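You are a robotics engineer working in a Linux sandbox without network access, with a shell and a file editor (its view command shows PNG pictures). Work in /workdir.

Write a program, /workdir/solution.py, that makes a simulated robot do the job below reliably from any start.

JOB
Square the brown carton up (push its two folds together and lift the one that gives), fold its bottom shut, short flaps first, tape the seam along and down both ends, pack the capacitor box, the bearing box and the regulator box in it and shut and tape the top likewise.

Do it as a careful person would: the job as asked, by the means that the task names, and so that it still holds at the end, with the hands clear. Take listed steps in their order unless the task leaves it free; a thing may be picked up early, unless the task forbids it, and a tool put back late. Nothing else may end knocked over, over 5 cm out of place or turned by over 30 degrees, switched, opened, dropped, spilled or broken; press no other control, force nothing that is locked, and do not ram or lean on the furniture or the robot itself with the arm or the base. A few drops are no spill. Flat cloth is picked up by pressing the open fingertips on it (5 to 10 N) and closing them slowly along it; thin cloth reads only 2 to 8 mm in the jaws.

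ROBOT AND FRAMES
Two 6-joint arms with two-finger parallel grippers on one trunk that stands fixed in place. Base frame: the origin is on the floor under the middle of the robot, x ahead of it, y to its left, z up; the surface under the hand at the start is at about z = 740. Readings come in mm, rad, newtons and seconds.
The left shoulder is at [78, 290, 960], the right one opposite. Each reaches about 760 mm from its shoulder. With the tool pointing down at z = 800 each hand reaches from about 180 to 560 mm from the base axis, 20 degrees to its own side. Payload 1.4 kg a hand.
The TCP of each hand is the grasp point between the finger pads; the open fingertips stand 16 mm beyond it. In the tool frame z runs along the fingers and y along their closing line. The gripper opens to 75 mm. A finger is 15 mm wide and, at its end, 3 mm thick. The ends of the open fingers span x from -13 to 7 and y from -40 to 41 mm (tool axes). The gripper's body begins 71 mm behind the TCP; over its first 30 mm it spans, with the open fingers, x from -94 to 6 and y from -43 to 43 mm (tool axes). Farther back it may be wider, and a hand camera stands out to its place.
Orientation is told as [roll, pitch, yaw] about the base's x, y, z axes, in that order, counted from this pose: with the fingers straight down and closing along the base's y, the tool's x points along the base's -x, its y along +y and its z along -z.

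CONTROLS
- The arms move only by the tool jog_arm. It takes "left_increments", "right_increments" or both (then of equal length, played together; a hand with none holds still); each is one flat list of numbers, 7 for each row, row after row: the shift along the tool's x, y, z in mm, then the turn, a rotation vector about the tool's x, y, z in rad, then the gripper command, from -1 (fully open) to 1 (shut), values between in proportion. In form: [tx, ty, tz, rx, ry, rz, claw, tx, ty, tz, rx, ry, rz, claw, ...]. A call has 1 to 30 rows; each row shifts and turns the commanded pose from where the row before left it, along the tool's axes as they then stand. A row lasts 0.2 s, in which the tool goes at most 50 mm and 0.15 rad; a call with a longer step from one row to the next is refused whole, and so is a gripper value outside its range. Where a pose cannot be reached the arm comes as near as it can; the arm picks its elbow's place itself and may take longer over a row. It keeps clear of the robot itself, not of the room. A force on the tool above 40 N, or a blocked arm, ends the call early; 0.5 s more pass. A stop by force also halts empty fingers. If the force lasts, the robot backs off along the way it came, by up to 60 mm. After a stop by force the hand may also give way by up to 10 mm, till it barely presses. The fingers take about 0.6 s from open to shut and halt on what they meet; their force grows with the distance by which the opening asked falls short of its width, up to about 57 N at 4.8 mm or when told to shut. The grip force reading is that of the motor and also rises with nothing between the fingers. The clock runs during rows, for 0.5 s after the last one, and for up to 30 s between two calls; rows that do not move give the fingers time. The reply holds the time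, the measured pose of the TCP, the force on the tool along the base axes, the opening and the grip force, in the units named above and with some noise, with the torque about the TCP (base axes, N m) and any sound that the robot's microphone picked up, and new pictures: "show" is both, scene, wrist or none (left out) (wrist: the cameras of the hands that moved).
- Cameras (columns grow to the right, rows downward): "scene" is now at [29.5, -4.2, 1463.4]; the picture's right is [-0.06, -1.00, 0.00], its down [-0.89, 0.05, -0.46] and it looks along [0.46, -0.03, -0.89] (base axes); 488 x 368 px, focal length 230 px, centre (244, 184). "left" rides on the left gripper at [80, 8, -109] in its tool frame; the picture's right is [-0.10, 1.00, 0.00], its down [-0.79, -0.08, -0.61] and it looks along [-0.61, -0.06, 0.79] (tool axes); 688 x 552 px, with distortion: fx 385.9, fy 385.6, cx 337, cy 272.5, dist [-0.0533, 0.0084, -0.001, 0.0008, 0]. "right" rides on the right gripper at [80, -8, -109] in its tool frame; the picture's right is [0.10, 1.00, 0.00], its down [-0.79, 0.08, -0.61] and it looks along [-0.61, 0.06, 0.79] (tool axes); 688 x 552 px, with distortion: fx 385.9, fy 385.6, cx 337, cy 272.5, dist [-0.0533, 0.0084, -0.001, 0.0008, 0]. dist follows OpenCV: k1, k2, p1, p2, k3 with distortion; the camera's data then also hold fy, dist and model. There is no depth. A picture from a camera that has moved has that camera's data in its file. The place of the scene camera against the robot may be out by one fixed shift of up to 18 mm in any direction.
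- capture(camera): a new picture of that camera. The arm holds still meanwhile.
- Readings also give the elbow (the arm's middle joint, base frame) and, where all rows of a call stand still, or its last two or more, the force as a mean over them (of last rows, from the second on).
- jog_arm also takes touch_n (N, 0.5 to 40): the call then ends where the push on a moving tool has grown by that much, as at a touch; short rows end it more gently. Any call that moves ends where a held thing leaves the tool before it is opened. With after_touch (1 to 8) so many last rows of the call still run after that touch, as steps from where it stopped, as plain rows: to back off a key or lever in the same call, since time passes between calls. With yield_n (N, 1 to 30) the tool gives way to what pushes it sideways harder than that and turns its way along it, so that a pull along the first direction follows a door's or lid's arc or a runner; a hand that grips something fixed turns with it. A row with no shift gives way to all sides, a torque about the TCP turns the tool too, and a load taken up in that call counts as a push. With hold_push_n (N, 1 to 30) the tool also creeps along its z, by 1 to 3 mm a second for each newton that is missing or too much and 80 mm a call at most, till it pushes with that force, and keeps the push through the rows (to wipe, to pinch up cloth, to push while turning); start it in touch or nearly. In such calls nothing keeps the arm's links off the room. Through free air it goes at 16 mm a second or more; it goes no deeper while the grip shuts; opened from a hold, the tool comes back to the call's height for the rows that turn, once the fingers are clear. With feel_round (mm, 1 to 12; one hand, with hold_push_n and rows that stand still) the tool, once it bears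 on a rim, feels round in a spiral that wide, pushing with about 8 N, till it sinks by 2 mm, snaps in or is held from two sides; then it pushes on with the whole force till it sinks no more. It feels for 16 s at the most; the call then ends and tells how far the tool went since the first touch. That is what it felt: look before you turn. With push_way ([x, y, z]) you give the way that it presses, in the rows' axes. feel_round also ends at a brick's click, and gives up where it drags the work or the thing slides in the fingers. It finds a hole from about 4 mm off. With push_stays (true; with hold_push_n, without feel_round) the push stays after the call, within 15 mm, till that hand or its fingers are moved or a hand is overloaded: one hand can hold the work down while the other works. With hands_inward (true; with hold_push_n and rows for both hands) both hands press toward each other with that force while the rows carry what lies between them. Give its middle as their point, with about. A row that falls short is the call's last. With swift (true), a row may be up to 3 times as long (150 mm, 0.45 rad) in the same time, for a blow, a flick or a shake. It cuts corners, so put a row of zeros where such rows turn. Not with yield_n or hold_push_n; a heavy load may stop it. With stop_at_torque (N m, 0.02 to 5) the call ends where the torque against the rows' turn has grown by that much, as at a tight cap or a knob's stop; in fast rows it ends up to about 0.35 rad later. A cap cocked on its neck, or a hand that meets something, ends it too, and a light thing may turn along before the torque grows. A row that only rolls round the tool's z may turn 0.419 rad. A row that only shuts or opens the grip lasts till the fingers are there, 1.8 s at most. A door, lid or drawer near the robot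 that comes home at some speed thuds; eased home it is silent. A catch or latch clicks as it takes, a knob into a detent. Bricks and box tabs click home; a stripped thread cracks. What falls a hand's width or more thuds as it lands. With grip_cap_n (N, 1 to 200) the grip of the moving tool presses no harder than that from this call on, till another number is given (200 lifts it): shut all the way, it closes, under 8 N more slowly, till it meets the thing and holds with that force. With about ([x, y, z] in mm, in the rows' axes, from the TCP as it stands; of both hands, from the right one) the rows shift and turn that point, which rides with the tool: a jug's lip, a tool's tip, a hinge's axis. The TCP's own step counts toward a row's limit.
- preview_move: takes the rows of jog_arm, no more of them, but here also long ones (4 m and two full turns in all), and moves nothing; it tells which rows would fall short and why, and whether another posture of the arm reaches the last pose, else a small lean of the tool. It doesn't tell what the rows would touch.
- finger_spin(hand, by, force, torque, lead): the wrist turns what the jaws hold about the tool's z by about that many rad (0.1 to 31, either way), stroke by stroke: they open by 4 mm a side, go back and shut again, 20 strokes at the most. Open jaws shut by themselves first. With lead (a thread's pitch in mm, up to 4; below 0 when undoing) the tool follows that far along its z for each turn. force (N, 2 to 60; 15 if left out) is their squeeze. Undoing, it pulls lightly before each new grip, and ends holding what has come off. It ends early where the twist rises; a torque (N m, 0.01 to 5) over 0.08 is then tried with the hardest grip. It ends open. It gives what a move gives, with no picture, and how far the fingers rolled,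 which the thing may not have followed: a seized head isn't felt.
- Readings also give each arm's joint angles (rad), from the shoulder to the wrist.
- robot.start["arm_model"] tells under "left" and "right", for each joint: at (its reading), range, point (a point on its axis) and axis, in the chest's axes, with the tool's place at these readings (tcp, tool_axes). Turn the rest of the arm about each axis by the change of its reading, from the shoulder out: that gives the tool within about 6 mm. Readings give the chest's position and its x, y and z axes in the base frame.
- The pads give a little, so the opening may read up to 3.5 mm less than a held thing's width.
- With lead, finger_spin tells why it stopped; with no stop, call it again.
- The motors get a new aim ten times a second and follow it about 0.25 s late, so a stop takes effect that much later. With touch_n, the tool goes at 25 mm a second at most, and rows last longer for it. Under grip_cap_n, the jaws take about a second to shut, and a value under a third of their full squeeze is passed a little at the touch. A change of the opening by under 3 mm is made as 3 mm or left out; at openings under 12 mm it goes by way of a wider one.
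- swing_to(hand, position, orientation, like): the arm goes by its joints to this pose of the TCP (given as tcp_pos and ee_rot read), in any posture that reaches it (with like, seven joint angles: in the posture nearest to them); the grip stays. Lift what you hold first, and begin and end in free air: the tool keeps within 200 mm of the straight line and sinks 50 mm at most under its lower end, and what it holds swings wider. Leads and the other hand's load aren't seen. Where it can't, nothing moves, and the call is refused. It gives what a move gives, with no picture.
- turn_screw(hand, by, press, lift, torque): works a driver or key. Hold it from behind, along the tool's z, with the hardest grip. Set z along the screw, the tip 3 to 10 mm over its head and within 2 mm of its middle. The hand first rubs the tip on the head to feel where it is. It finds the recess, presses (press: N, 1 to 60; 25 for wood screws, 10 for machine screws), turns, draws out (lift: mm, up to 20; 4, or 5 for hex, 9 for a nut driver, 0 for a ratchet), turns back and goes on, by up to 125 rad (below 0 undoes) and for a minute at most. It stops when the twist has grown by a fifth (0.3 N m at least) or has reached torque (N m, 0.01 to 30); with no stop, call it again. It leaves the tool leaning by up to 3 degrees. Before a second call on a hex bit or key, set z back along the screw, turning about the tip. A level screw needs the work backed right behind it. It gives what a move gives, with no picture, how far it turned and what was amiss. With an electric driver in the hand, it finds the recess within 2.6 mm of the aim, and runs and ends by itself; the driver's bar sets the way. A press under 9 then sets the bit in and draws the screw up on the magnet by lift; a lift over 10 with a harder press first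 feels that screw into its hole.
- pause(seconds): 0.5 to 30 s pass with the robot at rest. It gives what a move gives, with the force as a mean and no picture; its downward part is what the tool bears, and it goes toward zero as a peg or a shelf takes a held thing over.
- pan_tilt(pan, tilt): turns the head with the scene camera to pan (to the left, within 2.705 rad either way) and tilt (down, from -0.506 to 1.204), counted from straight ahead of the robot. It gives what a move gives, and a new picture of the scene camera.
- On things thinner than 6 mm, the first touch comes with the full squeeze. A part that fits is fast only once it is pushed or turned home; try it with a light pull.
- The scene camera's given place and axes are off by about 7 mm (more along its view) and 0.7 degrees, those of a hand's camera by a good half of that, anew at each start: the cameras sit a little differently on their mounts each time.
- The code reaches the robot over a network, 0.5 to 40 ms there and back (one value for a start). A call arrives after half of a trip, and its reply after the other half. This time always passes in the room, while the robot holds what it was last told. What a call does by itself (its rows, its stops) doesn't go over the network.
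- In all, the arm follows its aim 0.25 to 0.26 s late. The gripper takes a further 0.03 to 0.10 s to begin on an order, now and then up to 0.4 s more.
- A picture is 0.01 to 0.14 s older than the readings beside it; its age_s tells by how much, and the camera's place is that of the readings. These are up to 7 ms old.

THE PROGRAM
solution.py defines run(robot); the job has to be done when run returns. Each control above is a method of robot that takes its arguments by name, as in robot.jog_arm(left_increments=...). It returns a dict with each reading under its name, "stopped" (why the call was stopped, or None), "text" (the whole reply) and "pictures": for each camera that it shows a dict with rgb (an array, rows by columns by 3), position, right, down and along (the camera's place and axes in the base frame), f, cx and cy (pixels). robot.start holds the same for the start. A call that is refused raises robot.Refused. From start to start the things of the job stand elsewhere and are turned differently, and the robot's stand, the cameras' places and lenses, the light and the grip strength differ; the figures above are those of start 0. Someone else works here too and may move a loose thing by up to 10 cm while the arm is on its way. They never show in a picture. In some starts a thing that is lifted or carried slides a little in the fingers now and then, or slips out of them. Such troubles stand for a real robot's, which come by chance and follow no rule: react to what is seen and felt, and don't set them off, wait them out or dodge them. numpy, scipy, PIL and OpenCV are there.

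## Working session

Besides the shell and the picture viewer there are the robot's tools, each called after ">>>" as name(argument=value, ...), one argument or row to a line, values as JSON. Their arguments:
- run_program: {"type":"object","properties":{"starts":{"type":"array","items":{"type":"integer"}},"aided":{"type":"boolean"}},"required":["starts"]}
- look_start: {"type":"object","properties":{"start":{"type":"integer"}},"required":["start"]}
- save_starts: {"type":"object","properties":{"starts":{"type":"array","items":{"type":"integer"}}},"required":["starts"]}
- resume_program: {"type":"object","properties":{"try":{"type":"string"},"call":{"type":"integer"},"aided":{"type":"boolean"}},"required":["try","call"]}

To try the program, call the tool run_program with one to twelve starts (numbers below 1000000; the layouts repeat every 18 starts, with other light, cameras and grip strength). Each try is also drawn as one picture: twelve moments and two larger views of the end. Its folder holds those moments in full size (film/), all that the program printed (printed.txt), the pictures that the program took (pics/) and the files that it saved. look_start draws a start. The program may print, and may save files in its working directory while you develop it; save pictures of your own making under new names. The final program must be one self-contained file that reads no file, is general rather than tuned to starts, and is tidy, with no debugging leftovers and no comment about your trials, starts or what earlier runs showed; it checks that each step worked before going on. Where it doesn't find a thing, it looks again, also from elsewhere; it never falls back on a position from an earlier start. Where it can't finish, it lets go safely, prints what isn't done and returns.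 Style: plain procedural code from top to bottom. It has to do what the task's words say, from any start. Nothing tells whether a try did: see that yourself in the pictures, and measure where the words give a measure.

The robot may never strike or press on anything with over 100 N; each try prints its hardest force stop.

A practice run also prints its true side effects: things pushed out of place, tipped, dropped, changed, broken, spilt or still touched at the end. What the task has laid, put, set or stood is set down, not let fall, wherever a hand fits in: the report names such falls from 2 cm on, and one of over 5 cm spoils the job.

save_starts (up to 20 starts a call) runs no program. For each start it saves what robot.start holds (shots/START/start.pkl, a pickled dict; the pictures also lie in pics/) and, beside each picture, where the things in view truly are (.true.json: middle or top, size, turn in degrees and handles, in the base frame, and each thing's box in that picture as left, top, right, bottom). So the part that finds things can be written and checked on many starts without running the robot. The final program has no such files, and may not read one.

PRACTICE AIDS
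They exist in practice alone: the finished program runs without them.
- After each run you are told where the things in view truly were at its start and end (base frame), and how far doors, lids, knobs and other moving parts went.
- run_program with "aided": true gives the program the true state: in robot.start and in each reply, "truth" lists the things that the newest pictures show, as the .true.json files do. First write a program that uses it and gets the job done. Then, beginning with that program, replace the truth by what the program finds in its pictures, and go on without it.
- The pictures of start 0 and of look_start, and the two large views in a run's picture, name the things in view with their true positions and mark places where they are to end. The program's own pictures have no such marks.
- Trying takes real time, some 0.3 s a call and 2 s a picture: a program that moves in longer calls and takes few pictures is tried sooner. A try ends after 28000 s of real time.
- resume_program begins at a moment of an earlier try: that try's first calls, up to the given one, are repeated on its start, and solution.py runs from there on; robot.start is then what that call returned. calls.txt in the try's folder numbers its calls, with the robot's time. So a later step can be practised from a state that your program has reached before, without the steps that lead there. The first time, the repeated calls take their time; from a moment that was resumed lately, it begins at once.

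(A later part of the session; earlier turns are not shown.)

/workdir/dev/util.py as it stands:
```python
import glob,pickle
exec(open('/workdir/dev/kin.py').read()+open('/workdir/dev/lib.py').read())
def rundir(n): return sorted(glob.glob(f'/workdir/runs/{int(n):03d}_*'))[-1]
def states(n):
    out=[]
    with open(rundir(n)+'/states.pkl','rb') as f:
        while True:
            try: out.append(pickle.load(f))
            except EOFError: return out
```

>>> run_program(
  starts=[17,3,8,0],
  aided=true,
)

```text
start 17: the program ran to its end; ended at 270 s after 168 calls; force stops 0; side effects: none; picture: runs/059_start17/film.png
truly, at the start (base frame, mm): brown carton middle [290.0, -25.0, 742.0], turned -90.0 degrees; capacitor box middle [392.0, 158.0, 758.0], turned -68.0 degrees; brown carton inside top [245.0, -25.0, 818.0], turned -90.0 degrees; bearing box middle [414.0, 297.0, 754.0], turned 44.0 degrees; regulator box middle [501.0, 176.0, 762.0], turned 169.0 degrees; brown carton left wall middle [290.0, 10.0, 748.0], turned to 2.0 degrees (shut 90.0, open 0.0); brown carton front bottom flap middle [201.0, -25.0, 742.0], turned to 0.0 degrees (shut 90.0, open 0.0); brown carton left bottom flap middle [205.0, 10.0, 748.0], turned to 0.0 degrees (shut 90.0, open 0.0); brown carton back wall middle [290.0, -175.0, 751.0], turned to 178.0 degrees (shut 90.0, open 0.0); brown carton back bottom flap middle [201.0, -175.0, 751.0], turned to 0.0 degrees (shut 90.0, open 0.0); brown carton left top flap middle [375.0, 10.0, 748.0], turned to 0.0 degrees (shut 90.0, open 0.0); brown carton front top flap middle [379.0, -25.0, 742.0], turned to 0.0 degrees (shut 90.0, open 0.0); brown carton back top flap middle [379.0, -175.0,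 751.0], turned to 0.0 degrees (shut 90.0, open 0.0); carton leaflet middle [669.0, -100.0, 873.0], turned -90.0 degrees; red tape gun middle [304.0, -466.0, 769.0], turned 10.0 degrees
truly, at the end (base frame, mm): brown carton middle [344.0, -268.0, 866.0], turned -64.0 degrees; capacitor box middle [510.0, 281.0, 758.0], turned 1.0 degrees; brown carton inside top [413.0, -234.0, 911.0], turned -64.0 degrees; bearing box middle [414.0, 297.0, 754.0], turned 44.0 degrees; regulator box middle [315.0, 279.0, 762.0], turned -179.0 degrees; brown carton front bottom flap middle [371.0, -255.0, 941.0], turned to 51.6 degrees (shut 90.0, open 0.0); brown carton right bottom flap middle [448.0, -303.0, 914.0], turned to 89.5 degrees (shut 90.0, open 0.0); brown carton right wall middle [463.0, -338.0, 866.0], turned to 87.4 degrees (shut 90.0, open 0.0); brown carton back bottom flap middle [458.0, -220.0, 940.0], turned to 52.5 degrees (shut 90.0, open 0.0); brown carton left bottom flap middle [381.0, -172.0, 912.0], turned to 92.2 degrees (shut 90.0, open 0.0); brown carton front top flap middle [344.0, -268.0, 778.0], turned to -0.0 degrees (shut 90.0, open 0.0); brown carton back wall middle [485.0, -207.0, 866.0], turned to 92.6 degrees (shut 90.0, open 0.0); brown carton left wall middle [365.0, -137.0, 866.0], turned to 87.4 degrees (shut 90.0, open 0.0); brown carton right top flap middle [463.0, -338.0, 782.0], turned to -0.0 degrees (shut 90.0, open 0.0); brown carton back top flap middle [484.0, -207.0, 778.0], turned to 1.4 degrees (shut 90.0, open 0.0); brown carton left top flap middle [365.0, -137.0, 782.0], turned to -0.0 degrees (shut 90.0, open 0.0)
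truly, parts that move: brown carton left wall turns from 90 (shut) to 0 (open) degrees: 2 at the start, 2 to 135 on the way, 87.4 at the end; brown carton front bottom flap turns from 90 (shut) to 0 (open) degrees: 0 at the start, 0 to 88.8 on the way, 51.6 at the end; brown carton left bottom flap turns from 90 (shut) to 0 (open) degrees: 0 at the start, 0 to 172 on the way, 92.2 at the end; brown carton back wall turns from 90 (shut) to 0 (open) degrees: 178 at the start, 45 to 178 on the way, 92.6 at the end; brown carton back bottom flap turns from 90 (shut) to 0 (open) degrees: 0 at the start, -6.1 to 90.3 on the way, 52.5 at the end; brown carton left top flap turns from 90 (shut) to 0 (open) degrees: 0 at the start, 0 to 0 on the way, -0 at the end; brown carton front top flap turns from 90 (shut) to 0 (open) degrees: 0 at the start, -0.3 to 1.4 on the way, -0 at the end; brown carton back top flap turns from 90 (shut) to 0 (open) degrees: 0 at the start, 0 to 3.9 on the way, 1.4 at the end

start 3: the program ran to its end; ended at 141 s after 72 calls; force stops 0; side effects: spares back is still touched; spares left is still touched; picture: runs/059_start3/film.png
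truly, at the start (base frame, mm): capacitor box middle [516.0, -5.0, 758.0], turned 11.0 degrees; brown carton inside top [482.0, -195.0, 818.0], turned -103.0 degrees; bearing box middle [303.0, -87.0, 754.0], turned 14.0 degrees; regulator box middle [454.0, 195.0, 762.0], turned -26.0 degrees; brown carton back bottom flap middle [405.0, -331.0, 751.0], turned to 0.0 degrees (shut 90.0, open 0.0); brown carton front bottom flap middle [439.0, -185.0, 742.0], turned to 0.0 degrees (shut 90.0, open 0.0); brown carton left bottom flap middle [451.0, -152.0, 748.0], turned to 0.0 degrees (shut 90.0, open 0.0); brown carton right bottom flap middle [400.0, -366.0, 744.0], turned to -0.0 degrees (shut 90.0, open 0.0); brown carton back wall middle [491.0, -351.0, 751.0], turned to 178.0 degrees (shut 90.0, open 0.0); brown carton left wall middle [533.0, -171.0, 748.0], turned to 2.0 degrees (shut 90.0, open 0.0); brown carton back top flap middle [578.0, -372.0, 751.0], turned to 0.0 degrees (shut 90.0, open 0.0); brown carton front top flap middle [612.0, -226.0, 742.0], turned to 0.0 degrees (shut 90.0, open 0.0); brown carton left top flap middle [616.0, -191.0, 748.0], turned to 0.0 degrees (shut 90.0, open 0.0)
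truly, at the end (base frame, mm): brown carton middle [464.0, -74.0, 760.0], turned -92.0 degrees; capacitor box middle [415.0, 282.0, 758.0], turned 2.0 degrees; brown carton inside top [422.0, -61.0, 837.0], turned -92.0 degrees; bearing box middle [500.0, 280.0, 754.0], turned 0.0 degrees; regulator box middle [314.0, 282.0, 762.0], turned 1.0 degrees; brown carton right wall middle [457.0, -257.0, 790.0], turned to 2.1 degrees (shut 90.0, open 0.0); brown carton left wall middle [465.0, -39.0, 762.0], turned to 2.1 degrees (shut 90.0, open 0.0); brown carton left bottom flap middle [380.0, -35.0, 764.0], turned to 0.0 degrees (shut 90.0, open 0.0); brown carton back wall middle [458.0, -221.0, 792.0], turned to 177.9 degrees (shut 90.0, open 0.0); brown carton right bottom flap middle [372.0, -254.0, 792.0], turned to 0.0 degrees (shut 90.0, open 0.0); brown carton right top flap middle [542.0, -260.0, 788.0], turned to 0.1 degrees (shut 90.0, open 0.0); brown carton left top flap middle [550.0, -42.0, 760.0], turned to -0.7 degrees (shut 90.0, open 0.0); brown carton front bottom flap middle [375.0, -71.0, 762.0], turned to 0.0 degrees (shut 90.0, open 0.0); brown carton back bottom flap middle [370.0, -218.0, 794.0], turned to 0.0 degrees (shut 90.0, open 0.0); brown carton back top flap middle [547.0, -225.0, 789.0], turned to 0.0 degrees (shut 90.0, open 0.0); brown carton front top flap middle [552.0, -78.0, 759.0], turned to 1.1 degrees (shut 90.0, open 0.0)
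truly, parts that move: brown carton back bottom flap turns from 90 (shut) to 0 (open) degrees: 0 at the start, 0 to 0 on the way, 0 at the end; brown carton front bottom flap turns from 90 (shut) to 0 (open) degrees: 0 at the start, 0 to 0 on the way, 0 at the end; brown carton left bottom flap turns from 90 (shut) to 0 (open) degrees: 0 at the start, 0 to 0 on the way, 0 at the end; brown carton right bottom flap turns from 90 (shut) to 0 (open) degrees: -0 at the start, -0 to -0 on the way, 0 at the end; brown carton back wall turns from 90 (shut) to 0 (open) degrees: 178 at the start, 177.9 to 178 on the way, 177.9 at the end; brown carton left wall turns from 90 (shut) to 0 (open) degrees: 2 at the start, 2 to 2.1 on the way, 2.1 at the end; brown carton back top flap turns from 90 (shut) to 0 (open) degrees: 0 at the start, 0 to 0 on the way, 0 at the end; brown carton front top flap turns from 90 (shut) to 0 (open) degrees: 0 at the start, 0 to 1.1 on the way, 1.1 at the end

start 8: the program ran to its end; ended at 220 s after 141 calls; force stops 0; side effects: none; picture: runs/059_start8/film.png
truly, at the start (base frame, mm): brown carton middle [539.0, -193.0, 742.0], turned -103.0 degrees; capacitor box middle [351.0, -29.0, 758.0], turned 142.0 degrees; brown carton inside top [496.0, -183.0, 818.0], turned -103.0 degrees; bearing box middle [372.0, 69.0, 754.0], turned 58.0 degrees; regulator box middle [543.0, 102.0, 762.0], turned -100.0 degrees; brown carton back bottom flap middle [418.0, -319.0, 751.0], turned to 0.0 degrees (shut 90.0, open 0.0); brown carton front bottom flap middle [453.0, -173.0, 742.0], turned to 0.0 degrees (shut 90.0, open 0.0); brown carton left bottom flap middle [464.0, -140.0, 748.0], turned to 0.0 degrees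 (shut 90.0, open 0.0); brown carton back wall middle [505.0, -339.0, 751.0], turned to 178.0 degrees (shut 90.0, open 0.0); brown carton left wall middle [547.0, -159.0, 748.0], turned to 2.0 degrees (shut 90.0, open 0.0); brown carton back top flap middle [591.0, -360.0, 751.0], turned to 0.0 degrees (shut 90.0, open 0.0); brown carton front top flap middle [626.0, -214.0, 742.0], turned to 0.0 degrees (shut 90.0, open 0.0); brown carton left top flap middle [630.0, -179.0, 748.0], turned to 0.0 degrees (shut 90.0, open 0.0)
truly, at the end (base frame, mm): brown carton middle [300.0, -21.0, 866.0], turned -89.0 degrees; capacitor box middle [501.0, 281.0, 758.0], turned 179.0 degrees; brown carton inside top [377.0, -20.0, 911.0], turned -89.0 degrees; bearing box middle [420.0, 282.0, 754.0], turned 178.0 degrees; regulator box middle [322.0, 279.0, 762.0], turned 179.0 degrees; brown carton right bottom flap middle [375.0, -152.0, 951.0], turned to 1.4 degrees (shut 90.0, open 0.0); brown carton left bottom flap middle [372.0, 67.0, 951.0], turned to 5.0 degrees (shut 90.0, open 0.0); brown carton right wall middle [375.0, -153.0, 866.0], turned to 73.7 degrees (shut 90.0, open 0.0); brown carton left wall middle [373.0, 71.0, 866.0], turned to 73.7 degrees (shut 90.0, open 0.0); brown carton right top flap middle [375.0, -153.0, 782.0], turned to -0.5 degrees (shut 90.0, open 0.0); brown carton front bottom flap middle [299.0, -21.0, 955.0], turned to -1.4 degrees (shut 90.0, open 0.0); brown carton back bottom flap middle [448.0, -61.0, 955.0], turned to 0.9 degrees (shut 90.0, open 0.0); brown carton left top flap middle [373.0, 70.0, 782.0], turned to 1.3 degrees (shut 90.0, open 0.0); brown carton back wall middle [448.0, -61.0, 866.0], turned to 106.3 degrees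 (shut 90.0, open 0.0); brown carton front top flap middle [300.0, -21.0, 778.0], turned to -0.5 degrees (shut 90.0, open 0.0); brown carton back top flap middle [448.0, -61.0, 778.0], turned to -0.0 degrees (shut 90.0, open 0.0)
truly, parts that move: brown carton back bottom flap turns from 90 (shut) to 0 (open) degrees: 0 at the start, -2.3 to 8.2 on the way, 0.9 at the end; brown carton front bottom flap turns from 90 (shut) to 0 (open) degrees: 0 at the start, -6.6 to 1.7 on the way, -1.4 at the end; brown carton left bottom flap turns from 90 (shut) to 0 (open) degrees: 0 at the start, 0 to 15.9 on the way, 5 at the end; brown carton back wall turns from 90 (shut) to 0 (open) degrees: 178 at the start, 45 to 178 on the way, 106.3 at the end; brown carton left wall turns from 90 (shut) to 0 (open) degrees: 2 at the start, 2 to 135 on the way, 73.7 at the end; brown carton back top flap turns from 90 (shut) to 0 (open) degrees: 0 at the start, -1.5 to 4 on the way, -0 at the end; brown carton front top flap turns from 90 (shut) to 0 (open) degrees: 0 at the start, -1.9 to 3 on the way, -0.5 at the end; brown carton left top flap turns from 90 (shut) to 0 (open) degrees: 0 at the start, -0.2 to 1.9 on the way, 1.3 at the end

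start 0: the program ran to its end; ended at 26 s after 17 calls; force stops 0; side effects: none; picture: runs/059_start0/film.png
truly, at the start (base frame, mm): brown carton middle [332.0, -89.0, 742.0], turned -85.0 degrees; capacitor box middle [369.0, 84.0, 758.0], turned -72.0 degrees; brown carton inside top [288.0, -93.0, 818.0], turned -85.0 degrees; bearing box middle [536.0, 183.0, 754.0], turned 44.0 degrees; regulator box middle [416.0, 187.0, 762.0], turned 102.0 degrees; brown carton left wall middle [329.0, -54.0, 748.0], turned to 2.0 degrees (shut 90.0, open 0.0); brown carton left bottom flap middle [245.0, -62.0, 748.0], turned to 0.0 degrees (shut 90.0, open 0.0); brown carton front bottom flap middle [244.0, -97.0, 742.0], turned to 0.0 degrees (shut 90.0, open 0.0); brown carton back wall middle [346.0, -238.0, 751.0], turned to 178.0 degrees (shut 90.0, open 0.0); brown carton left top flap middle [414.0, -46.0, 748.0], turned to 0.0 degrees (shut 90.0, open 0.0); brown carton back bottom flap middle [257.0, -246.0, 751.0], turned to 0.0 degrees (shut 90.0, open 0.0); brown carton front top flap middle [421.0, -81.0, 742.0], turned to 0.0 degrees (shut 90.0, open 0.0); brown carton back top flap middle [434.0, -230.0, 751.0], turned to 0.0 degrees (shut 90.0, open 0.0); red tape gun middle [426.0, -434.0, 769.0], turned 14.0 degrees; carton leaflet middle [723.0, -225.0, 873.0], turned -96.0 degrees
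truly, at the end (base frame, mm): capacitor box middle [369.0, 84.0, 758.0], turned -72.0 degrees; brown carton inside top [288.0, -93.0, 818.0], turned -85.0 degrees; bearing box middle [547.0, 118.0, 754.0], turned 44.0 degrees; regulator box middle [317.0, 281.0, 762.0], turned -176.0 degrees; brown carton left top flap middle [414.0, -46.0, 748.0], turned to 0.0 degrees (shut 90.0, open 0.0); red tape gun middle [426.0, -434.0, 769.0], turned 14.0 degrees; brown carton back wall middle [346.0, -238.0, 751.0], turned to 178.0 degrees (shut 90.0, open 0.0); brown carton front top flap middle [421.0, -81.0, 742.0], turned to 0.0 degrees (shut 90.0, open 0.0); brown carton back bottom flap middle [257.0, -246.0, 751.0], turned to 0.0 degrees (shut 90.0, open 0.0); brown carton back top flap middle [434.0, -230.0, 751.0], turned to 0.0 degrees (shut 90.0, open 0.0); brown carton left wall middle [329.0, -54.0, 748.0], turned to 2.0 degrees (shut 90.0, open 0.0); brown carton front bottom flap middle [244.0, -97.0, 742.0], turned to 0.0 degrees (shut 90.0, open 0.0); brown carton left bottom flap middle [245.0, -62.0, 748.0], turned to 0.0 degrees (shut 90.0, open 0.0)
truly, parts that move: brown carton left wall turns from 90 (shut) to 0 (open) degrees: 2 at the start, 2 to 2 on the way, 2 at the end; brown carton left bottom flap turns from 90 (shut) to 0 (open) degrees: 0 at the start, 0 to 0 on the way, 0 at the end; brown carton front bottom flap turns from 90 (shut) to 0 (open) degrees: 0 at the start, 0 to 0 on the way, 0 at the end; brown carton back wall turns from 90 (shut) to 0 (open) degrees: 178 at the start, 178 to 178 on the way, 178 at the end; brown carton left top flap turns from 90 (shut) to 0 (open) degrees: 0 at the start, 0 to 0 on the way, 0 at the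 end; brown carton back bottom flap turns from 90 (shut) to 0 (open) degrees: 0 at the start, 0 to 0 on the way, 0 at the end; brown carton front top flap turns from 90 (shut) to 0 (open) degrees: 0 at the start, 0 to 0 on the way, 0 at the end; brown carton back top flap turns from 90 (shut) to 0 (open) degrees: 0 at the start, 0 to 0 on the way, 0 at the end
```

```bash
cd /workdir; ./l 059 | grep -v " F " | cut -c1-220
```

```text
#### 059_start0
  0 == survey t=0 real=0 | w=2  [ 339. -164.  746.] yaw -85
  2 == clear_work_place t=3 real=2 | w=2  [ 339. -164.  746.] yaw -85
  17 !! clear_work_place the bearing box was missed | w=2  [ 339. -164.  746.] yaw -85
require:268 < take_box:381 < stock_box:399 < clear_work_place:422 < attempt:886 RuntimeError('the bearing box was missed')
  17 failed | w=2  [ 339. -164.  746.] yaw -85
#### 059_start17
  0 == survey t=0 real=0 | w=2  [ 290. -100.  746.] yaw -90
  2 == clear_work_place t=3 real=2 | w=2  [ 290. -100.  746.] yaw -90
  ## 9 ['stopped in row 2 (left hand): the held thing left the tool; the commanded pose is now the measured one']
  11 !! clear_work_place what was held slipped out of the fingers | w=2  [ 290. -100.  746.] yaw -90
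  40 == square_up t=50 real=29 | w=2  [ 290. -100.  746.] yaw -90
  44 !! square_up what was held slipped out of the fingers | w=2  [ 381. -117.  747.] yaw -89
  57 span 358.5091328764447 | w=2  [ 392. -105.  770.] yaw -88 tilt [ 7.  0. 83.]
  58 span 348.3319763944955 | w=2  [ 391. -105.  772.] yaw -88 tilt [ 8.  1. 82.]
  59 span 339.54153995790546 | w=27  [ 391. -100.  778.] yaw -88
  60 span 347.9954455374373 | w=30  [391. -98. 781.] yaw -88
  61 span 167.72226045371806 | w=135  [401.  15. 803.] yaw -92 tilt [-2.  0. 88.]
  64 == stand_on_top_flaps t=97 real=67 | w=74  [400. -55. 816.] yaw -92
  69 tipped | w=72 bb=5 tb=2 [ 363. -119.  867.] yaw -92
  73 == fold_right_flap t=116 real=80 | w=72  [ 363. -119.  866.] yaw -92
  96 == fold_left_flap t=150 real=114 | w=87 br=99 [367. -33. 866.] yaw -91
  118 == take_gun t=180 real=143 | w=88 bl=92 br=83 [369. -28. 866.] yaw -92
  grasp [-39.  -20.2 -24.5] [ 0.4 -2.3  2.2]
  127 == crease_far_flap t=196 real=156 | w=88 bl=92 br=83 [369. -28. 866.] yaw -92
  134 rolled [-1.2  0.5  0.1] | w=90 bb=84 bl=92 br=89 tb=4 [ 408. -246.  866.] yaw -67
  138 == crease_near_flap t=223 real=193 | w=89 bb=46 bl=92 br=87 [ 402. -245.  866.] yaw -67
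  145 rolled [0.9 1.2 0.3] | w=88 bb=46 bf=82 bl=92 br=89 tb=2 [ 408. -235.  866.] yaw -64
  149 == press_flaps t=246 real=221 | w=88 bb=46 bf=45 bl=92 br=88 tb=2 [ 411. -232.  866.] yaw -64
  152 press 3.136297829785304 | w=88 bb=49 bf=54 bl=92 br=88 [ 411. -233.  866.] yaw -64
  153 press 2.63115259404954 | w=88 bb=58 bf=61 bl=92 br=89 [ 411. -233.  866.] yaw -64
  154 press 1.2170027037734266 | w=88 bb=74 bf=75 bl=92 br=89 [ 411. -232.  866.] yaw -64
  155 press -0.09136470688161079 | w=88 bb=90 bf=89 bl=92 br=90 [ 411. -232.  866.] yaw -64
  156 == start_tape t=254 real=231 | w=88 bb=90 bf=89 bl=92 br=90 [ 411. -233.  867.] yaw -64
  grasp [-38.9 -17.4 -23.5] [ 0.4 -2.4  1.9]
  ## 160 ['heard: thud', 'stopped in row 12 (right hand): the held thing left the tool; the commanded pose is now the measured one']
  160 !! start_tape what was held slipped out of the fingers | w=87 bb=74 bf=75 bl=92 br=90 [ 414. -238.  866.] yaw -64
gun_aim:664 < start_tape:734 < attempt:886 KeyError('gun in hand')
  168 failed | w=87 bb=52 bf=52 bl=92 br=90 [ 414. -237.  866.] yaw -64
#### 059_start3
  0 == survey t=0 real=0 | w=2  [ 508. -278.  746.] yaw -103
  2 == clear_work_place t=3 real=2 | w=2  [ 508. -278.  746.] yaw -103
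  32 == square_up t=45 real=28 | w=2  [ 508. -278.  746.] yaw -103
  35 !! square_up what was held slipped out of the fingers | w=2  [ 508. -278.  746.] yaw -103
  48 span 365.24083365781416 | w=2  [ 458. -149.  771.] yaw -93 tilt [ 7. -1. 83.]
  49 span 353.1147830009015 | w=2  [ 461. -147.  774.] yaw -92 tilt [ 8. -0. 82.]
  50 span 353.2082457122335 | w=2  [ 465. -148.  774.] yaw -91 tilt [ 8.  0. 82.]
  51 span 364.5935405859373 | w=2  [ 460. -147.  780.] yaw -92 tilt [10. -2. 80.]
  52 span 365.23529893882016 | w=2  [ 460. -148.  777.] yaw -92 tilt [ 9. -1. 81.]
  53 span 352.8302308912704 | w=2  [ 462. -147.  776.] yaw -92 tilt [ 9. -1. 81.]
  54 span 353.2868361114891 | w=2  [ 468. -146.  774.] yaw -90 tilt [ 8. -2. 82.]
  55 span 364.85537136605825 | w=2  [ 459. -147.  779.] yaw -93 tilt [ 9. -2. 80.]
  56 span 365.52131955369515 | w=2  [ 460. -148.  777.] yaw -92 tilt [ 9. -1. 81.]
  57 span 352.9820539877312 | w=2  [ 462. -147.  776.] yaw -92 tilt [ 8. -1. 82.]
  58 span 352.4976872508955 | w=2  [ 468. -148.  773.] yaw -90 tilt [ 8. -1. 82.]
  59 span 363.835357158466 | w=2  [ 460. -147.  780.] yaw -92 tilt [10. -2. 80.]
  60 span 365.09667527834847 | w=2  [ 461. -148.  777.] yaw -92 tilt [ 9. -2. 81.]
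  61 span 353.0919432738884 | w=2  [ 463. -147.  776.] yaw -92 tilt [ 8. -1. 82.]
  62 span 353.4314626179193 | w=2  [ 468. -146.  773.] yaw -90 tilt [ 7. -2. 82.]
  63 span 364.71517997930715 | w=2  [ 459. -147.  779.] yaw -93 tilt [ 9. -2. 81.]
  64 span 365.26311789958385 | w=2  [ 460. -148.  776.] yaw -92 tilt [ 8. -1. 82.]
  65 span 353.0876694847676 | w=2  [ 462. -147.  776.] yaw -92 tilt [ 8. -1. 82.]
  66 span 352.2520961224054 | w=2  [ 468. -148.  771.] yaw -90 tilt [ 7. -1. 83.]
  67 span 364.28547719583054 | w=2  [ 460. -147.  778.] yaw -92 tilt [ 9. -0. 81.]
  68 span 365.18214875040087 | w=2  [ 461. -148.  776.] yaw -92 tilt [ 8.  0. 82.]
  69 span 353.1153390746599 | w=2  [ 463. -147.  775.] yaw -92 tilt [ 8.  1. 82.]
  70 span 352.73004118225094 | w=2  [ 469. -146.  771.] yaw -90 tilt [ 7. -1. 83.]
  71 span 364.2181384788002 | w=2  [ 459. -147.  778.] yaw -93 tilt [ 9. -2. 81.]
  72 span 365.49547163131865 | w=2  [ 461. -148.  776.] yaw -92 tilt [ 9. -2. 81.]
  72 !! square_up the folds did not give | w=2  [ 461. -148.  776.] yaw -92 tilt [ 9. -2. 81.]
require:268 < square_up:488 < attempt:886 RuntimeError('the folds did not give')
  72 failed | w=2  [ 461. -148.  776.] yaw -92 tilt [ 9. -2. 81.]
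#### 059_start8
  0 == survey t=0 real=0 | w=2  [ 522. -266.  746.] yaw -103
  2 == clear_work_place t=2 real=1 | w=2  [ 522. -266.  746.] yaw -103
  ## 27 ['stopped in row 1 (left hand): the held thing left the tool; the commanded pose is now the measured one']
  28 !! clear_work_place what was held slipped out of the fingers | w=2  [ 522. -266.  746.] yaw -103
  47 == square_up t=68 real=42 | w=2  [ 522. -266.  746.] yaw -103
  52 span 368.9490166546462 | w=2  [ 462. -151.  770.] yaw -91 tilt [ 5. -1. 85.]
  53 span 358.533838620027 | w=2  [ 463. -151.  771.] yaw -91 tilt [ 6. -1. 84.]
  54 span 358.46988658454353 | w=2  [ 466. -152.  771.] yaw -90 tilt [ 6. -2. 84.]
  55 span 368.6150883057675 | w=2  [ 462. -149.  780.] yaw -91 tilt [ 9. -1. 81.]
  56 span 369.4532265043154 | w=2  [ 463. -149.  777.] yaw -91 tilt [ 8. -2. 82.]
  57 span 358.54512410838305 | w=2  [ 464. -150.  776.] yaw -91 tilt [ 7. -2. 82.]
  58 span 359.6493401788954 | w=2  [ 466. -149.  773.] yaw -90 tilt [ 6. -1. 83.]
  59 span 368.71944928863064 | w=2  [ 461. -149.  779.] yaw -91 tilt [ 8. -3. 81.]
  60 span 369.3561458398735 | w=2  [ 462. -150.  777.] yaw -91 tilt [ 8. -3. 82.]
  61 span 359.2147233522561 | w=2  [ 463. -149.  775.] yaw -91 tilt [ 7. -3. 82.]
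  62 span 352.57902859405175 | w=24  [ 465. -149.  775.] yaw -91
  63 span 358.9697355453939 | w=29  [ 464. -144.  781.] yaw -91
  64 span 174.8631806557953 | w=135 bf=2 tl=2 [462. -30. 806.] yaw -93 tilt [-3.  2. 87.]
  67 == stand_on_top_flaps t=125 real=89 | w=76  [ 460. -105.  817.] yaw -93
  72 tipped | w=71 bb=8 tb=4 [ 369. -121.  867.] yaw -88
  76 == fold_right_flap t=144 real=101 | w=71  [ 366. -121.  866.] yaw -89
  108 == fold_left_flap t=182 real=142 | w=95  [366. -19. 866.] yaw -92
  140 == take_gun t=220 real=176 | w=74 bl=5 [374. -41. 866.] yaw -89
  141 !! take_gun the tape gun lies where the wrist cannot take it | w=74 bl=5 [374. -41. 866.] yaw -89
gun_grasp:649 < take_gun:674 < attempt:886 RuntimeError('the tape gun lies where the wrist cannot take it')
  141 failed | w=74 bl=5 [374. -41. 866.] yaw -89
```

```bash
cd /workdir; ls runs/059_start17 | tr '\n' ' '; ls runs/059_start8 | tr '\n' ' '; ./l 059.8 | sed -n '20,45p' | cut -c1-200; cat dev/sheet.py
```

```text
c0002_scene.png c0003_scene.png c0005_left.png c0020_scene.png c0022_left.png c0032_left.png c0041_scene.png c0053_scene.png c0064_scene.png c0073_scene.png c0096_scene.png c0118_scene.png c0119_right.png c0121_right.png c0127_right.png c0129_left.png c0138_scene.png c0140_left.png c0149_scene.png c0151_left.png c0156_scene.png c0158_left.png c0159_scene.png calls.txt film film.png log.txt pics printed.txt solution.py states.pkl c0002_scene.png c0003_scene.png c0005_left.png c0013_left.png c0022_left.png c0037_scene.png c0039_left.png c0048_scene.png c0067_scene.png c0076_scene.png c0108_scene.png c0140_scene.png c0141_right.png calls.txt film film.png log.txt pics printed.txt solution.py states.pkl   67 == stand_on_top_flaps t=125 real=89 | w=76  [ 460. -105.  817.] yaw -93
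  72 tipped | w=71 bb=8 tb=4 [ 369. -121.  867.] yaw -88
  76 == fold_right_flap t=144 real=101 | w=71  [ 366. -121.  866.] yaw -89
  82 F 1.5 0.0 angle 15 r 64 | w=108 bf=-2 br=10 [368. -11. 870.] yaw -92 tilt [  1. -88.   2.]
  83 F 1.2 -0.4 angle 22 r 61 | w=116 bf=-3 br=11 [362.  -1. 870.] yaw -92 tilt [  1. -88.   1.]
  84 F 2.2 -0.1 angle 29 r 62 | w=122 bf=-4 br=11 tf=3 [359.   7. 868.] yaw -92
  85 F 3.2 -0.1 angle 36 r 61 | w=124 bf=-4 br=11 tf=2 [358.   9. 868.] yaw -92
  86 F 4.2 0.2 angle 41 r 62 | w=127 bf=-5 br=11 tf=2 [357.  15. 867.] yaw -92
  87 F 5.4 0.2 angle 46 r 62 | w=130 bf=-6 br=11 [356.  21. 866.] yaw -92
  88 F 6.6 0.2 angle 52 r 63 | w=135 bf=-6 br=10 [352.  27. 866.] yaw -92
  89 F 7.7 0.0 angle 55 r 62 | w=135 bf=-6 br=10 [352.  27. 866.] yaw -92
  90 F 9.1 0.0 angle 59 r 62 | w=135 bf=-6 br=10 [352.  27. 866.] yaw -92
  91 F 10.0 0.1 angle 61 r 61 | w=135 bf=-6 br=10 [352.  27. 866.] yaw -92
  92 F 10.0 0.2 angle 68 r 61 | w=135 bf=-5 br=10 tf=2 [351.  27. 866.] yaw -92
  93 F 10.0 0.4 angle 74 r 59 | w=135 bf=-5 br=9 tf=2 [350.  27. 866.] yaw -92
  94 F 10.0 0.8 angle 78 r 57 | w=135 bf=-5 br=9 tf=3 [350.  27. 866.] yaw -92
  95 F 10.0 1.3 angle 81 r 56 | w=135 bf=-5 br=9 tf=3 [349.  28. 866.] yaw -92
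  96 F 10.0 1.8 angle 83 r 55 | w=135 bf=-5 br=9 tf=3 [349.  28. 866.] yaw -92
  97 F 10.0 2.2 angle 84 r 56 | w=135 bf=-5 br=9 tf=3 [349.  28. 866.] yaw -92
  98 F 10.0 2.5 angle 85 r 56 | w=135 bf=-5 br=10 tf=3 [349.  28. 866.] yaw -92
  99 F 10.0 2.7 angle 85 r 56 | w=135 bf=-5 br=10 tf=3 [349.  28. 866.] yaw -92
  100 F 10.0 2.9 angle 85 r 56 | w=135 bf=-5 br=10 tf=3 [349.  28. 866.] yaw -92
  101 F 10.0 2.9 angle 85 r 56 | w=135 bf=-6 br=10 tf=3 [349.  28. 866.] yaw -92
  102 F 10.0 3.0 angle 85 r 56 | w=135 bf=-6 br=10 tf=3 [349.  28. 866.] yaw -92
  103 F 10.0 3.0 angle 85 r 56 | w=135 bf=-6 br=10 tf=3 [349.  28. 866.] yaw -92
  108 == fold_left_flap t=182 real=142 | w=95  [366. -19. 866.] yaw -92
import sys,glob,os,cv2,numpy as np
# usage: sheet.py RUN pattern [cols] [scale] ; scene pictures are cropped
a=sys.argv[1].split("."); run=sorted(glob.glob(f"/workdir/runs/{int(a[0]):03d}_start"+(a[1] if len(a)>1 else "*")))[-1]
pats=sys.argv[2].split(',')
fs=[]
for p in pats:
    if p.isdigit(): fs+=sorted(glob.glob(f'{run}/c{int(p):04d}_*.*g'))
    elif '-' in p and p.replace('-','').isdigit():
        a,b=map(int,p.split('-')); fs+=[f for f in sorted(glob.glob(f'{run}/c[0-9]*_*.*g')) if a<=int(os.path.basename(f)[1:5])<=b]
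    else: fs+=sorted(glob.glob(f'{run}/{p}'))
cols=int(sys.argv[3]) if len(sys.argv)>3 else 3
w=int(sys.argv[4]) if len(sys.argv)>4 else 460
h=w*4//5
rows=-(-len(fs)//cols)
W=np.zeros((rows*h,cols*w,3),np.uint8)
for i,f in enumerate(fs):
    im=cv2.imread(f)
    if im.shape[1]==488:
        if not os.environ.get('FULL'): im=im[40:280,120:420]
    elif im.shape[1]==688: im=im[::-1,::-1]
    im=cv2.resize(im,(w,h),interpolation=cv2.INTER_CUBIC if im.shape[1]<w else cv2.INTER_AREA)
    cv2.putText(im,os.path.basename(f)[:-4],(4,14),0,.5,(0,255,255),1)
    W[i//cols*h:i//cols*h+h,i%cols*w:i%cols*w+w]=im
cv2.imwrite('/workdir/pics/s.png',W)
```

View /workdir/runs/059_start17/film.png

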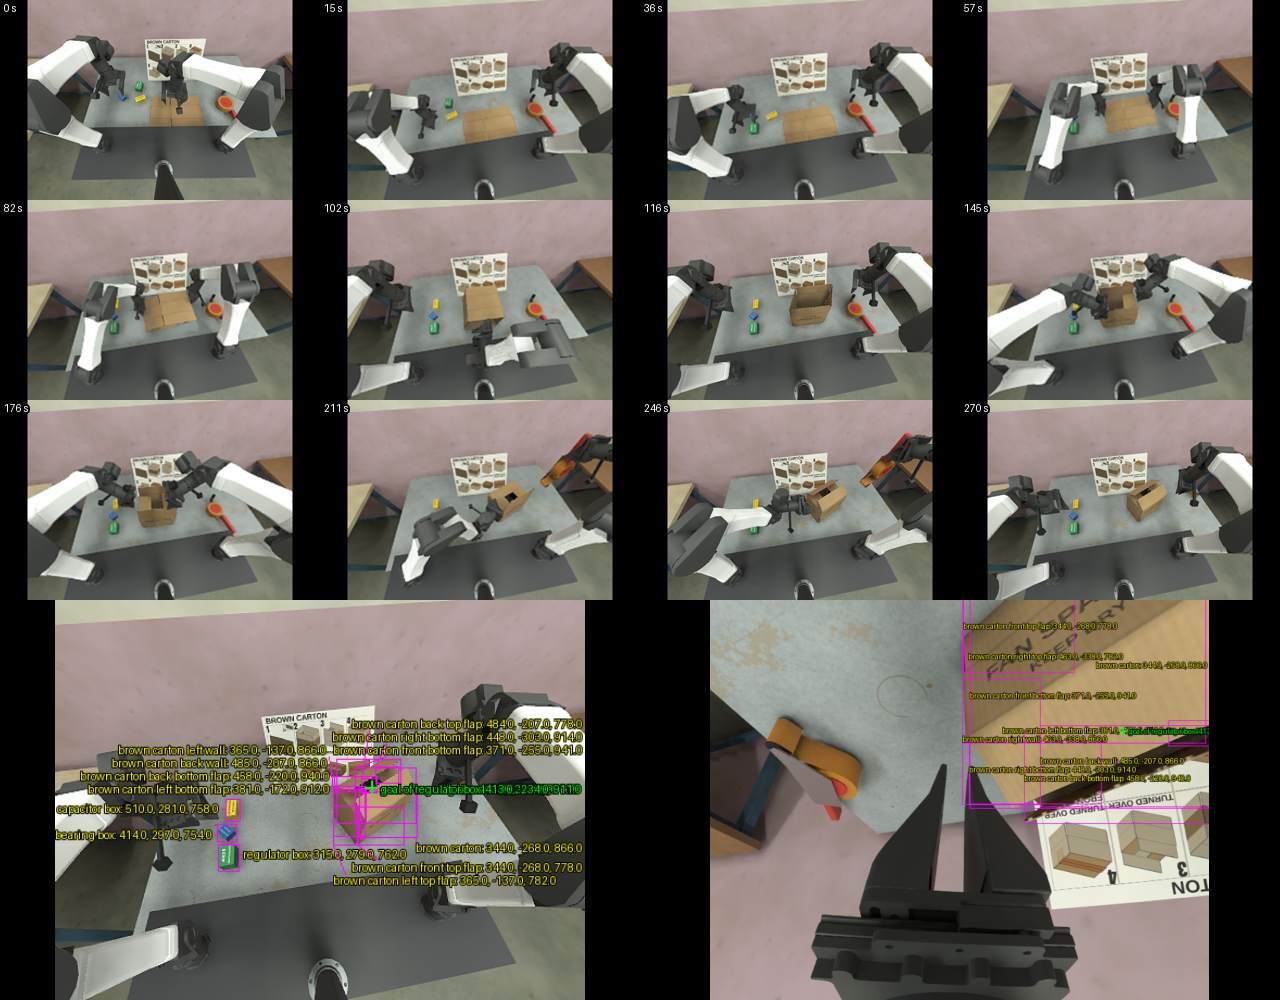

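```bash
cd /workdir/src; cat tr rel util.py; ./tr 059.17 122-162 r; tail -12 ../runs/059_start17/calls.txt | cut -c1-200; cat ../runs/059_start17/printed.txt | tail; grep -l "left the tool" ../runs/*/log.txt | wc -l; grep -c "thud" ../runs/*/log.txt | grep -v ":0"
```

```text
#!/usr/bin/env python3
exec(open('/workdir/src/util.py').read())
a,b=map(int,sys.argv[2].split('-'))
for k,kind,extra in states(sys.argv[1]):
    if a<=k<=b and kind=='jog_arm':
        out=[]
        for h in ({'l':'left','r':'right'}[c] for c in sys.argv[3]):
            p=pose_of(h)[0]; t=true_state(); rel=turn(-t['yaw']*Z)@(p-t['at']) if t else p
            out+=[h[0],p.round(),'rel',rel.round(),'F',np.round(state['reading'][h+'_ft_force']),'g',gap_of(h)]
        note(*out)
#!/usr/bin/env python3
exec(open('/workdir/src/util.py').read())
a,b=map(int,sys.argv[2].split('-'))
for k,kind,extra in states(sys.argv[1]):
    if a<=k<=b and kind=='jog_arm':
        c,C,th=true_carton()
        print(k,*[x for h in SIDE for x in (h[0],pose_of(h)[0].round(),'rel',(C.T@(pose_of(h)[0]-c)).round(),'F',np.round(state['reading'][h+'_ft_force']))],c.round(),'w=%.0f'%np.degrees(th))
import glob,pickle,sys,os
for _f in ('a_base.py',os.environ.get('LOOK','b_truth.py'),'c_job.py','devwrap.py'): exec(compile(open('/workdir/src/'+_f).read(),'/workdir/src/'+_f,'exec'))
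def rundir(n):
    a=str(n).split("."); return sorted(glob.glob(f"/workdir/runs/{int(a[0]):03d}_start"+(a[1] if len(a)>1 else "*")))[-1]
def states(n):
    with open(rundir(n)+'/states.pkl','rb') as f:
        while True:
            try: k,kind,s,d,extra=pickle.load(f)
            except EOFError: return
            state.update(s); DEV.update(d); yield k,kind,extra
  122 r [ 264. -492.  750.] rel [468. -88.  10.] F [-1.  0.  1.] g 60.5 | w=88 bl=92 br=83 [369. -28. 866.] yaw -92
  123 r [ 265. -491.  749.] rel [467. -87.   9.] F [-0. -1.  2.] g 60.5 | w=88 bl=92 br=83 [369. -28. 866.] yaw -92
  124 r [ 265. -489.  748.] rel [465. -87.   8.] F [ 0. -0.  2.] g 21.7 | w=88 bl=92 br=83 [369. -28. 866.] yaw -92
  125 r [ 266. -490.  817.] rel [467. -86.  77.] F [-0.  0. -6.] g 21.7 | w=88 bl=92 br=83 [369. -28. 866.] yaw -92
  126 r [ 457. -508. 1137.] rel [476. 106. 397.] F [-1.  2. -5.] g 21.7 | w=88 bl=92 br=83 [369. -28. 866.] yaw -92
  128 r [ 457. -507. 1137.] rel [476. 106. 397.] F [-1.  2. -6.] g 21.7 | w=88 bl=92 br=83 [369. -28. 866.] yaw -92
  130 r [ 457. -507. 1137.] rel [476. 106. 397.] F [-2.  2. -5.] g 21.7 | w=88 bl=92 br=83 [370. -27. 866.] yaw -92
  131 r [ 457. -507. 1137.] rel [477. 106. 397.] F [-1.  1. -6.] g 21.7 | w=87 bb=-3 bl=92 br=82 [370. -27. 867.] yaw -92
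  132 r [ 457. -507. 1137.] rel [275. -51. 397.] F [-1.  3. -6.] g 21.7 | w=87 bl=92 br=82 [ 395. -234.  869.] yaw -67
  133 r [ 457. -507. 1137.] rel [260. -58. 397.] F [-2.  2. -5.] g 21.7 | w=90 bb=84 bl=92 br=89 tb=4 [ 408. -246.  866.] yaw -67
  135 r [ 457. -507. 1137.] rel [262. -51. 397.] F [-2.  1. -5.] g 21.7 | w=89 bb=45 bl=92 br=87 [ 403. -246.  867.] yaw -67
  136 r [ 457. -507. 1137.] rel [262. -50. 397.] F [-2.  2. -6.] g 21.7 | w=89 bb=45 bl=92 br=87 [ 403. -246.  866.] yaw -67
  137 r [ 457. -507. 1137.] rel [262. -52. 397.] F [-0.  0. -6.] g 21.7 | w=89 bb=46 bl=92 br=87 [ 402. -245.  866.] yaw -67
  139 r [ 457. -507. 1137.] rel [262. -52. 397.] F [-2.  2. -6.] g 21.7 | w=89 bb=46 bl=92 br=87 [ 402. -245.  866.] yaw -67
  141 r [ 457. -507. 1137.] rel [262. -52. 397.] F [-2.  2. -5.] g 21.7 | w=89 bb=46 bl=92 br=87 [ 402. -245.  866.] yaw -67
  142 r [ 457. -507. 1137.] rel [263. -49. 397.] F [-0.  1. -5.] g 21.7 | w=89 bb=46 bl=92 br=87 [ 409. -244.  867.] yaw -69
  143 r [ 457. -507. 1137.] rel [264. -63. 397.] F [-2.  0. -5.] g 21.7 | w=89 bb=46 bl=92 br=87 [ 406. -241.  867.] yaw -66
  144 r [ 457. -507. 1137.] rel [267. -73. 397.] F [-2.  2. -6.] g 21.7 | w=88 bb=46 bf=82 bl=92 br=89 tb=2 [ 408. -235.  866.] yaw -64
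  146 r [ 457. -507. 1137.] rel [267. -79. 397.] F [-1.  1. -5.] g 21.7 | w=88 bb=46 bf=45 bl=92 br=88 tb=2 [ 411. -232.  866.] yaw -64
  147 r [ 457. -507. 1137.] rel [267. -79. 397.] F [-2.  2. -5.] g 21.7 | w=88 bb=46 bf=45 bl=92 br=88 tb=2 [ 411. -232.  866.] yaw -64
  148 r [ 457. -507. 1137.] rel [267. -79. 397.] F [-2.  1. -6.] g 21.7 | w=88 bb=46 bf=45 bl=92 br=88 tb=2 [ 411. -232.  866.] yaw -64
  150 r [ 457. -507. 1137.] rel [267. -79. 397.] F [-2.  1. -6.] g 21.7 | w=88 bb=46 bf=45 bl=92 br=88 tb=2 [ 411. -232.  866.] yaw -64
  152 r [ 457. -507. 1137.] rel [267. -80. 397.] F [-1.  1. -5.] g 21.7 | w=88 bb=49 bf=54 bl=92 br=88 [ 411. -233.  866.] yaw -64
  153 r [ 457. -507. 1137.] rel [267. -80. 397.] F [-1.  2. -4.] g 21.7 | w=88 bb=58 bf=61 bl=92 br=89 [ 411. -233.  866.] yaw -64
  154 r [ 457. -507. 1137.] rel [267. -80. 397.] F [-1.  1. -6.] g 21.7 | w=88 bb=74 bf=75 bl=92 br=89 [ 411. -232.  866.] yaw -64
  155 r [ 457. -507. 1137.] rel [267. -80. 397.] F [-2.  1. -5.] g 21.7 | w=88 bb=90 bf=89 bl=92 br=90 [ 411. -232.  866.] yaw -64
  157 r [ 530. -418. 1128.] rel [219.  25. 388.] F [-2.  1. -5.] g 21.7 | w=88 bb=90 bf=89 bl=92 br=90 [ 411. -233.  867.] yaw -64
  160 r [ 529. -402. 1062.] rel [198.  31. 322.] F [0. 0. 0.] g 0.0 | w=87 bb=74 bf=75 bl=92 br=90 [ 414. -238.  866.] yaw -64
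  161 r [ 529. -402. 1062.] rel [198.  31. 322.] F [ 1. -0.  0.] g 0.0 | w=87 bb=52 bf=52 bl=92 br=90 [ 414. -237.  866.] yaw -64
  162 r [ 529. -402. 1062.] rel [198.  31. 322.] F [ 0.  1. -0.] g 0.0 | w=87 bb=52 bf=52 bl=92 br=90 [ 414. -237.  866.] yaw -64
157 255.2 s jog_arm
158 255.2 s capture
159 255.3 s capture
160 258.5 s jog_arm
161 259.9 s jog_arm
162 260.8 s jog_arm
163 261.7 s jog_arm
164 265.2 s jog_arm
165 265.9 s jog_arm
166 266.9 s jog_arm
167 267.8 s jog_arm
168 270.3 s jog_arm
11
../runs/059_start17/log.txt:1
```

```bash
cd /workdir; python3 dev/sheet.py 59.17 121,127,158,159 2 640
```

```text
(no output)
```

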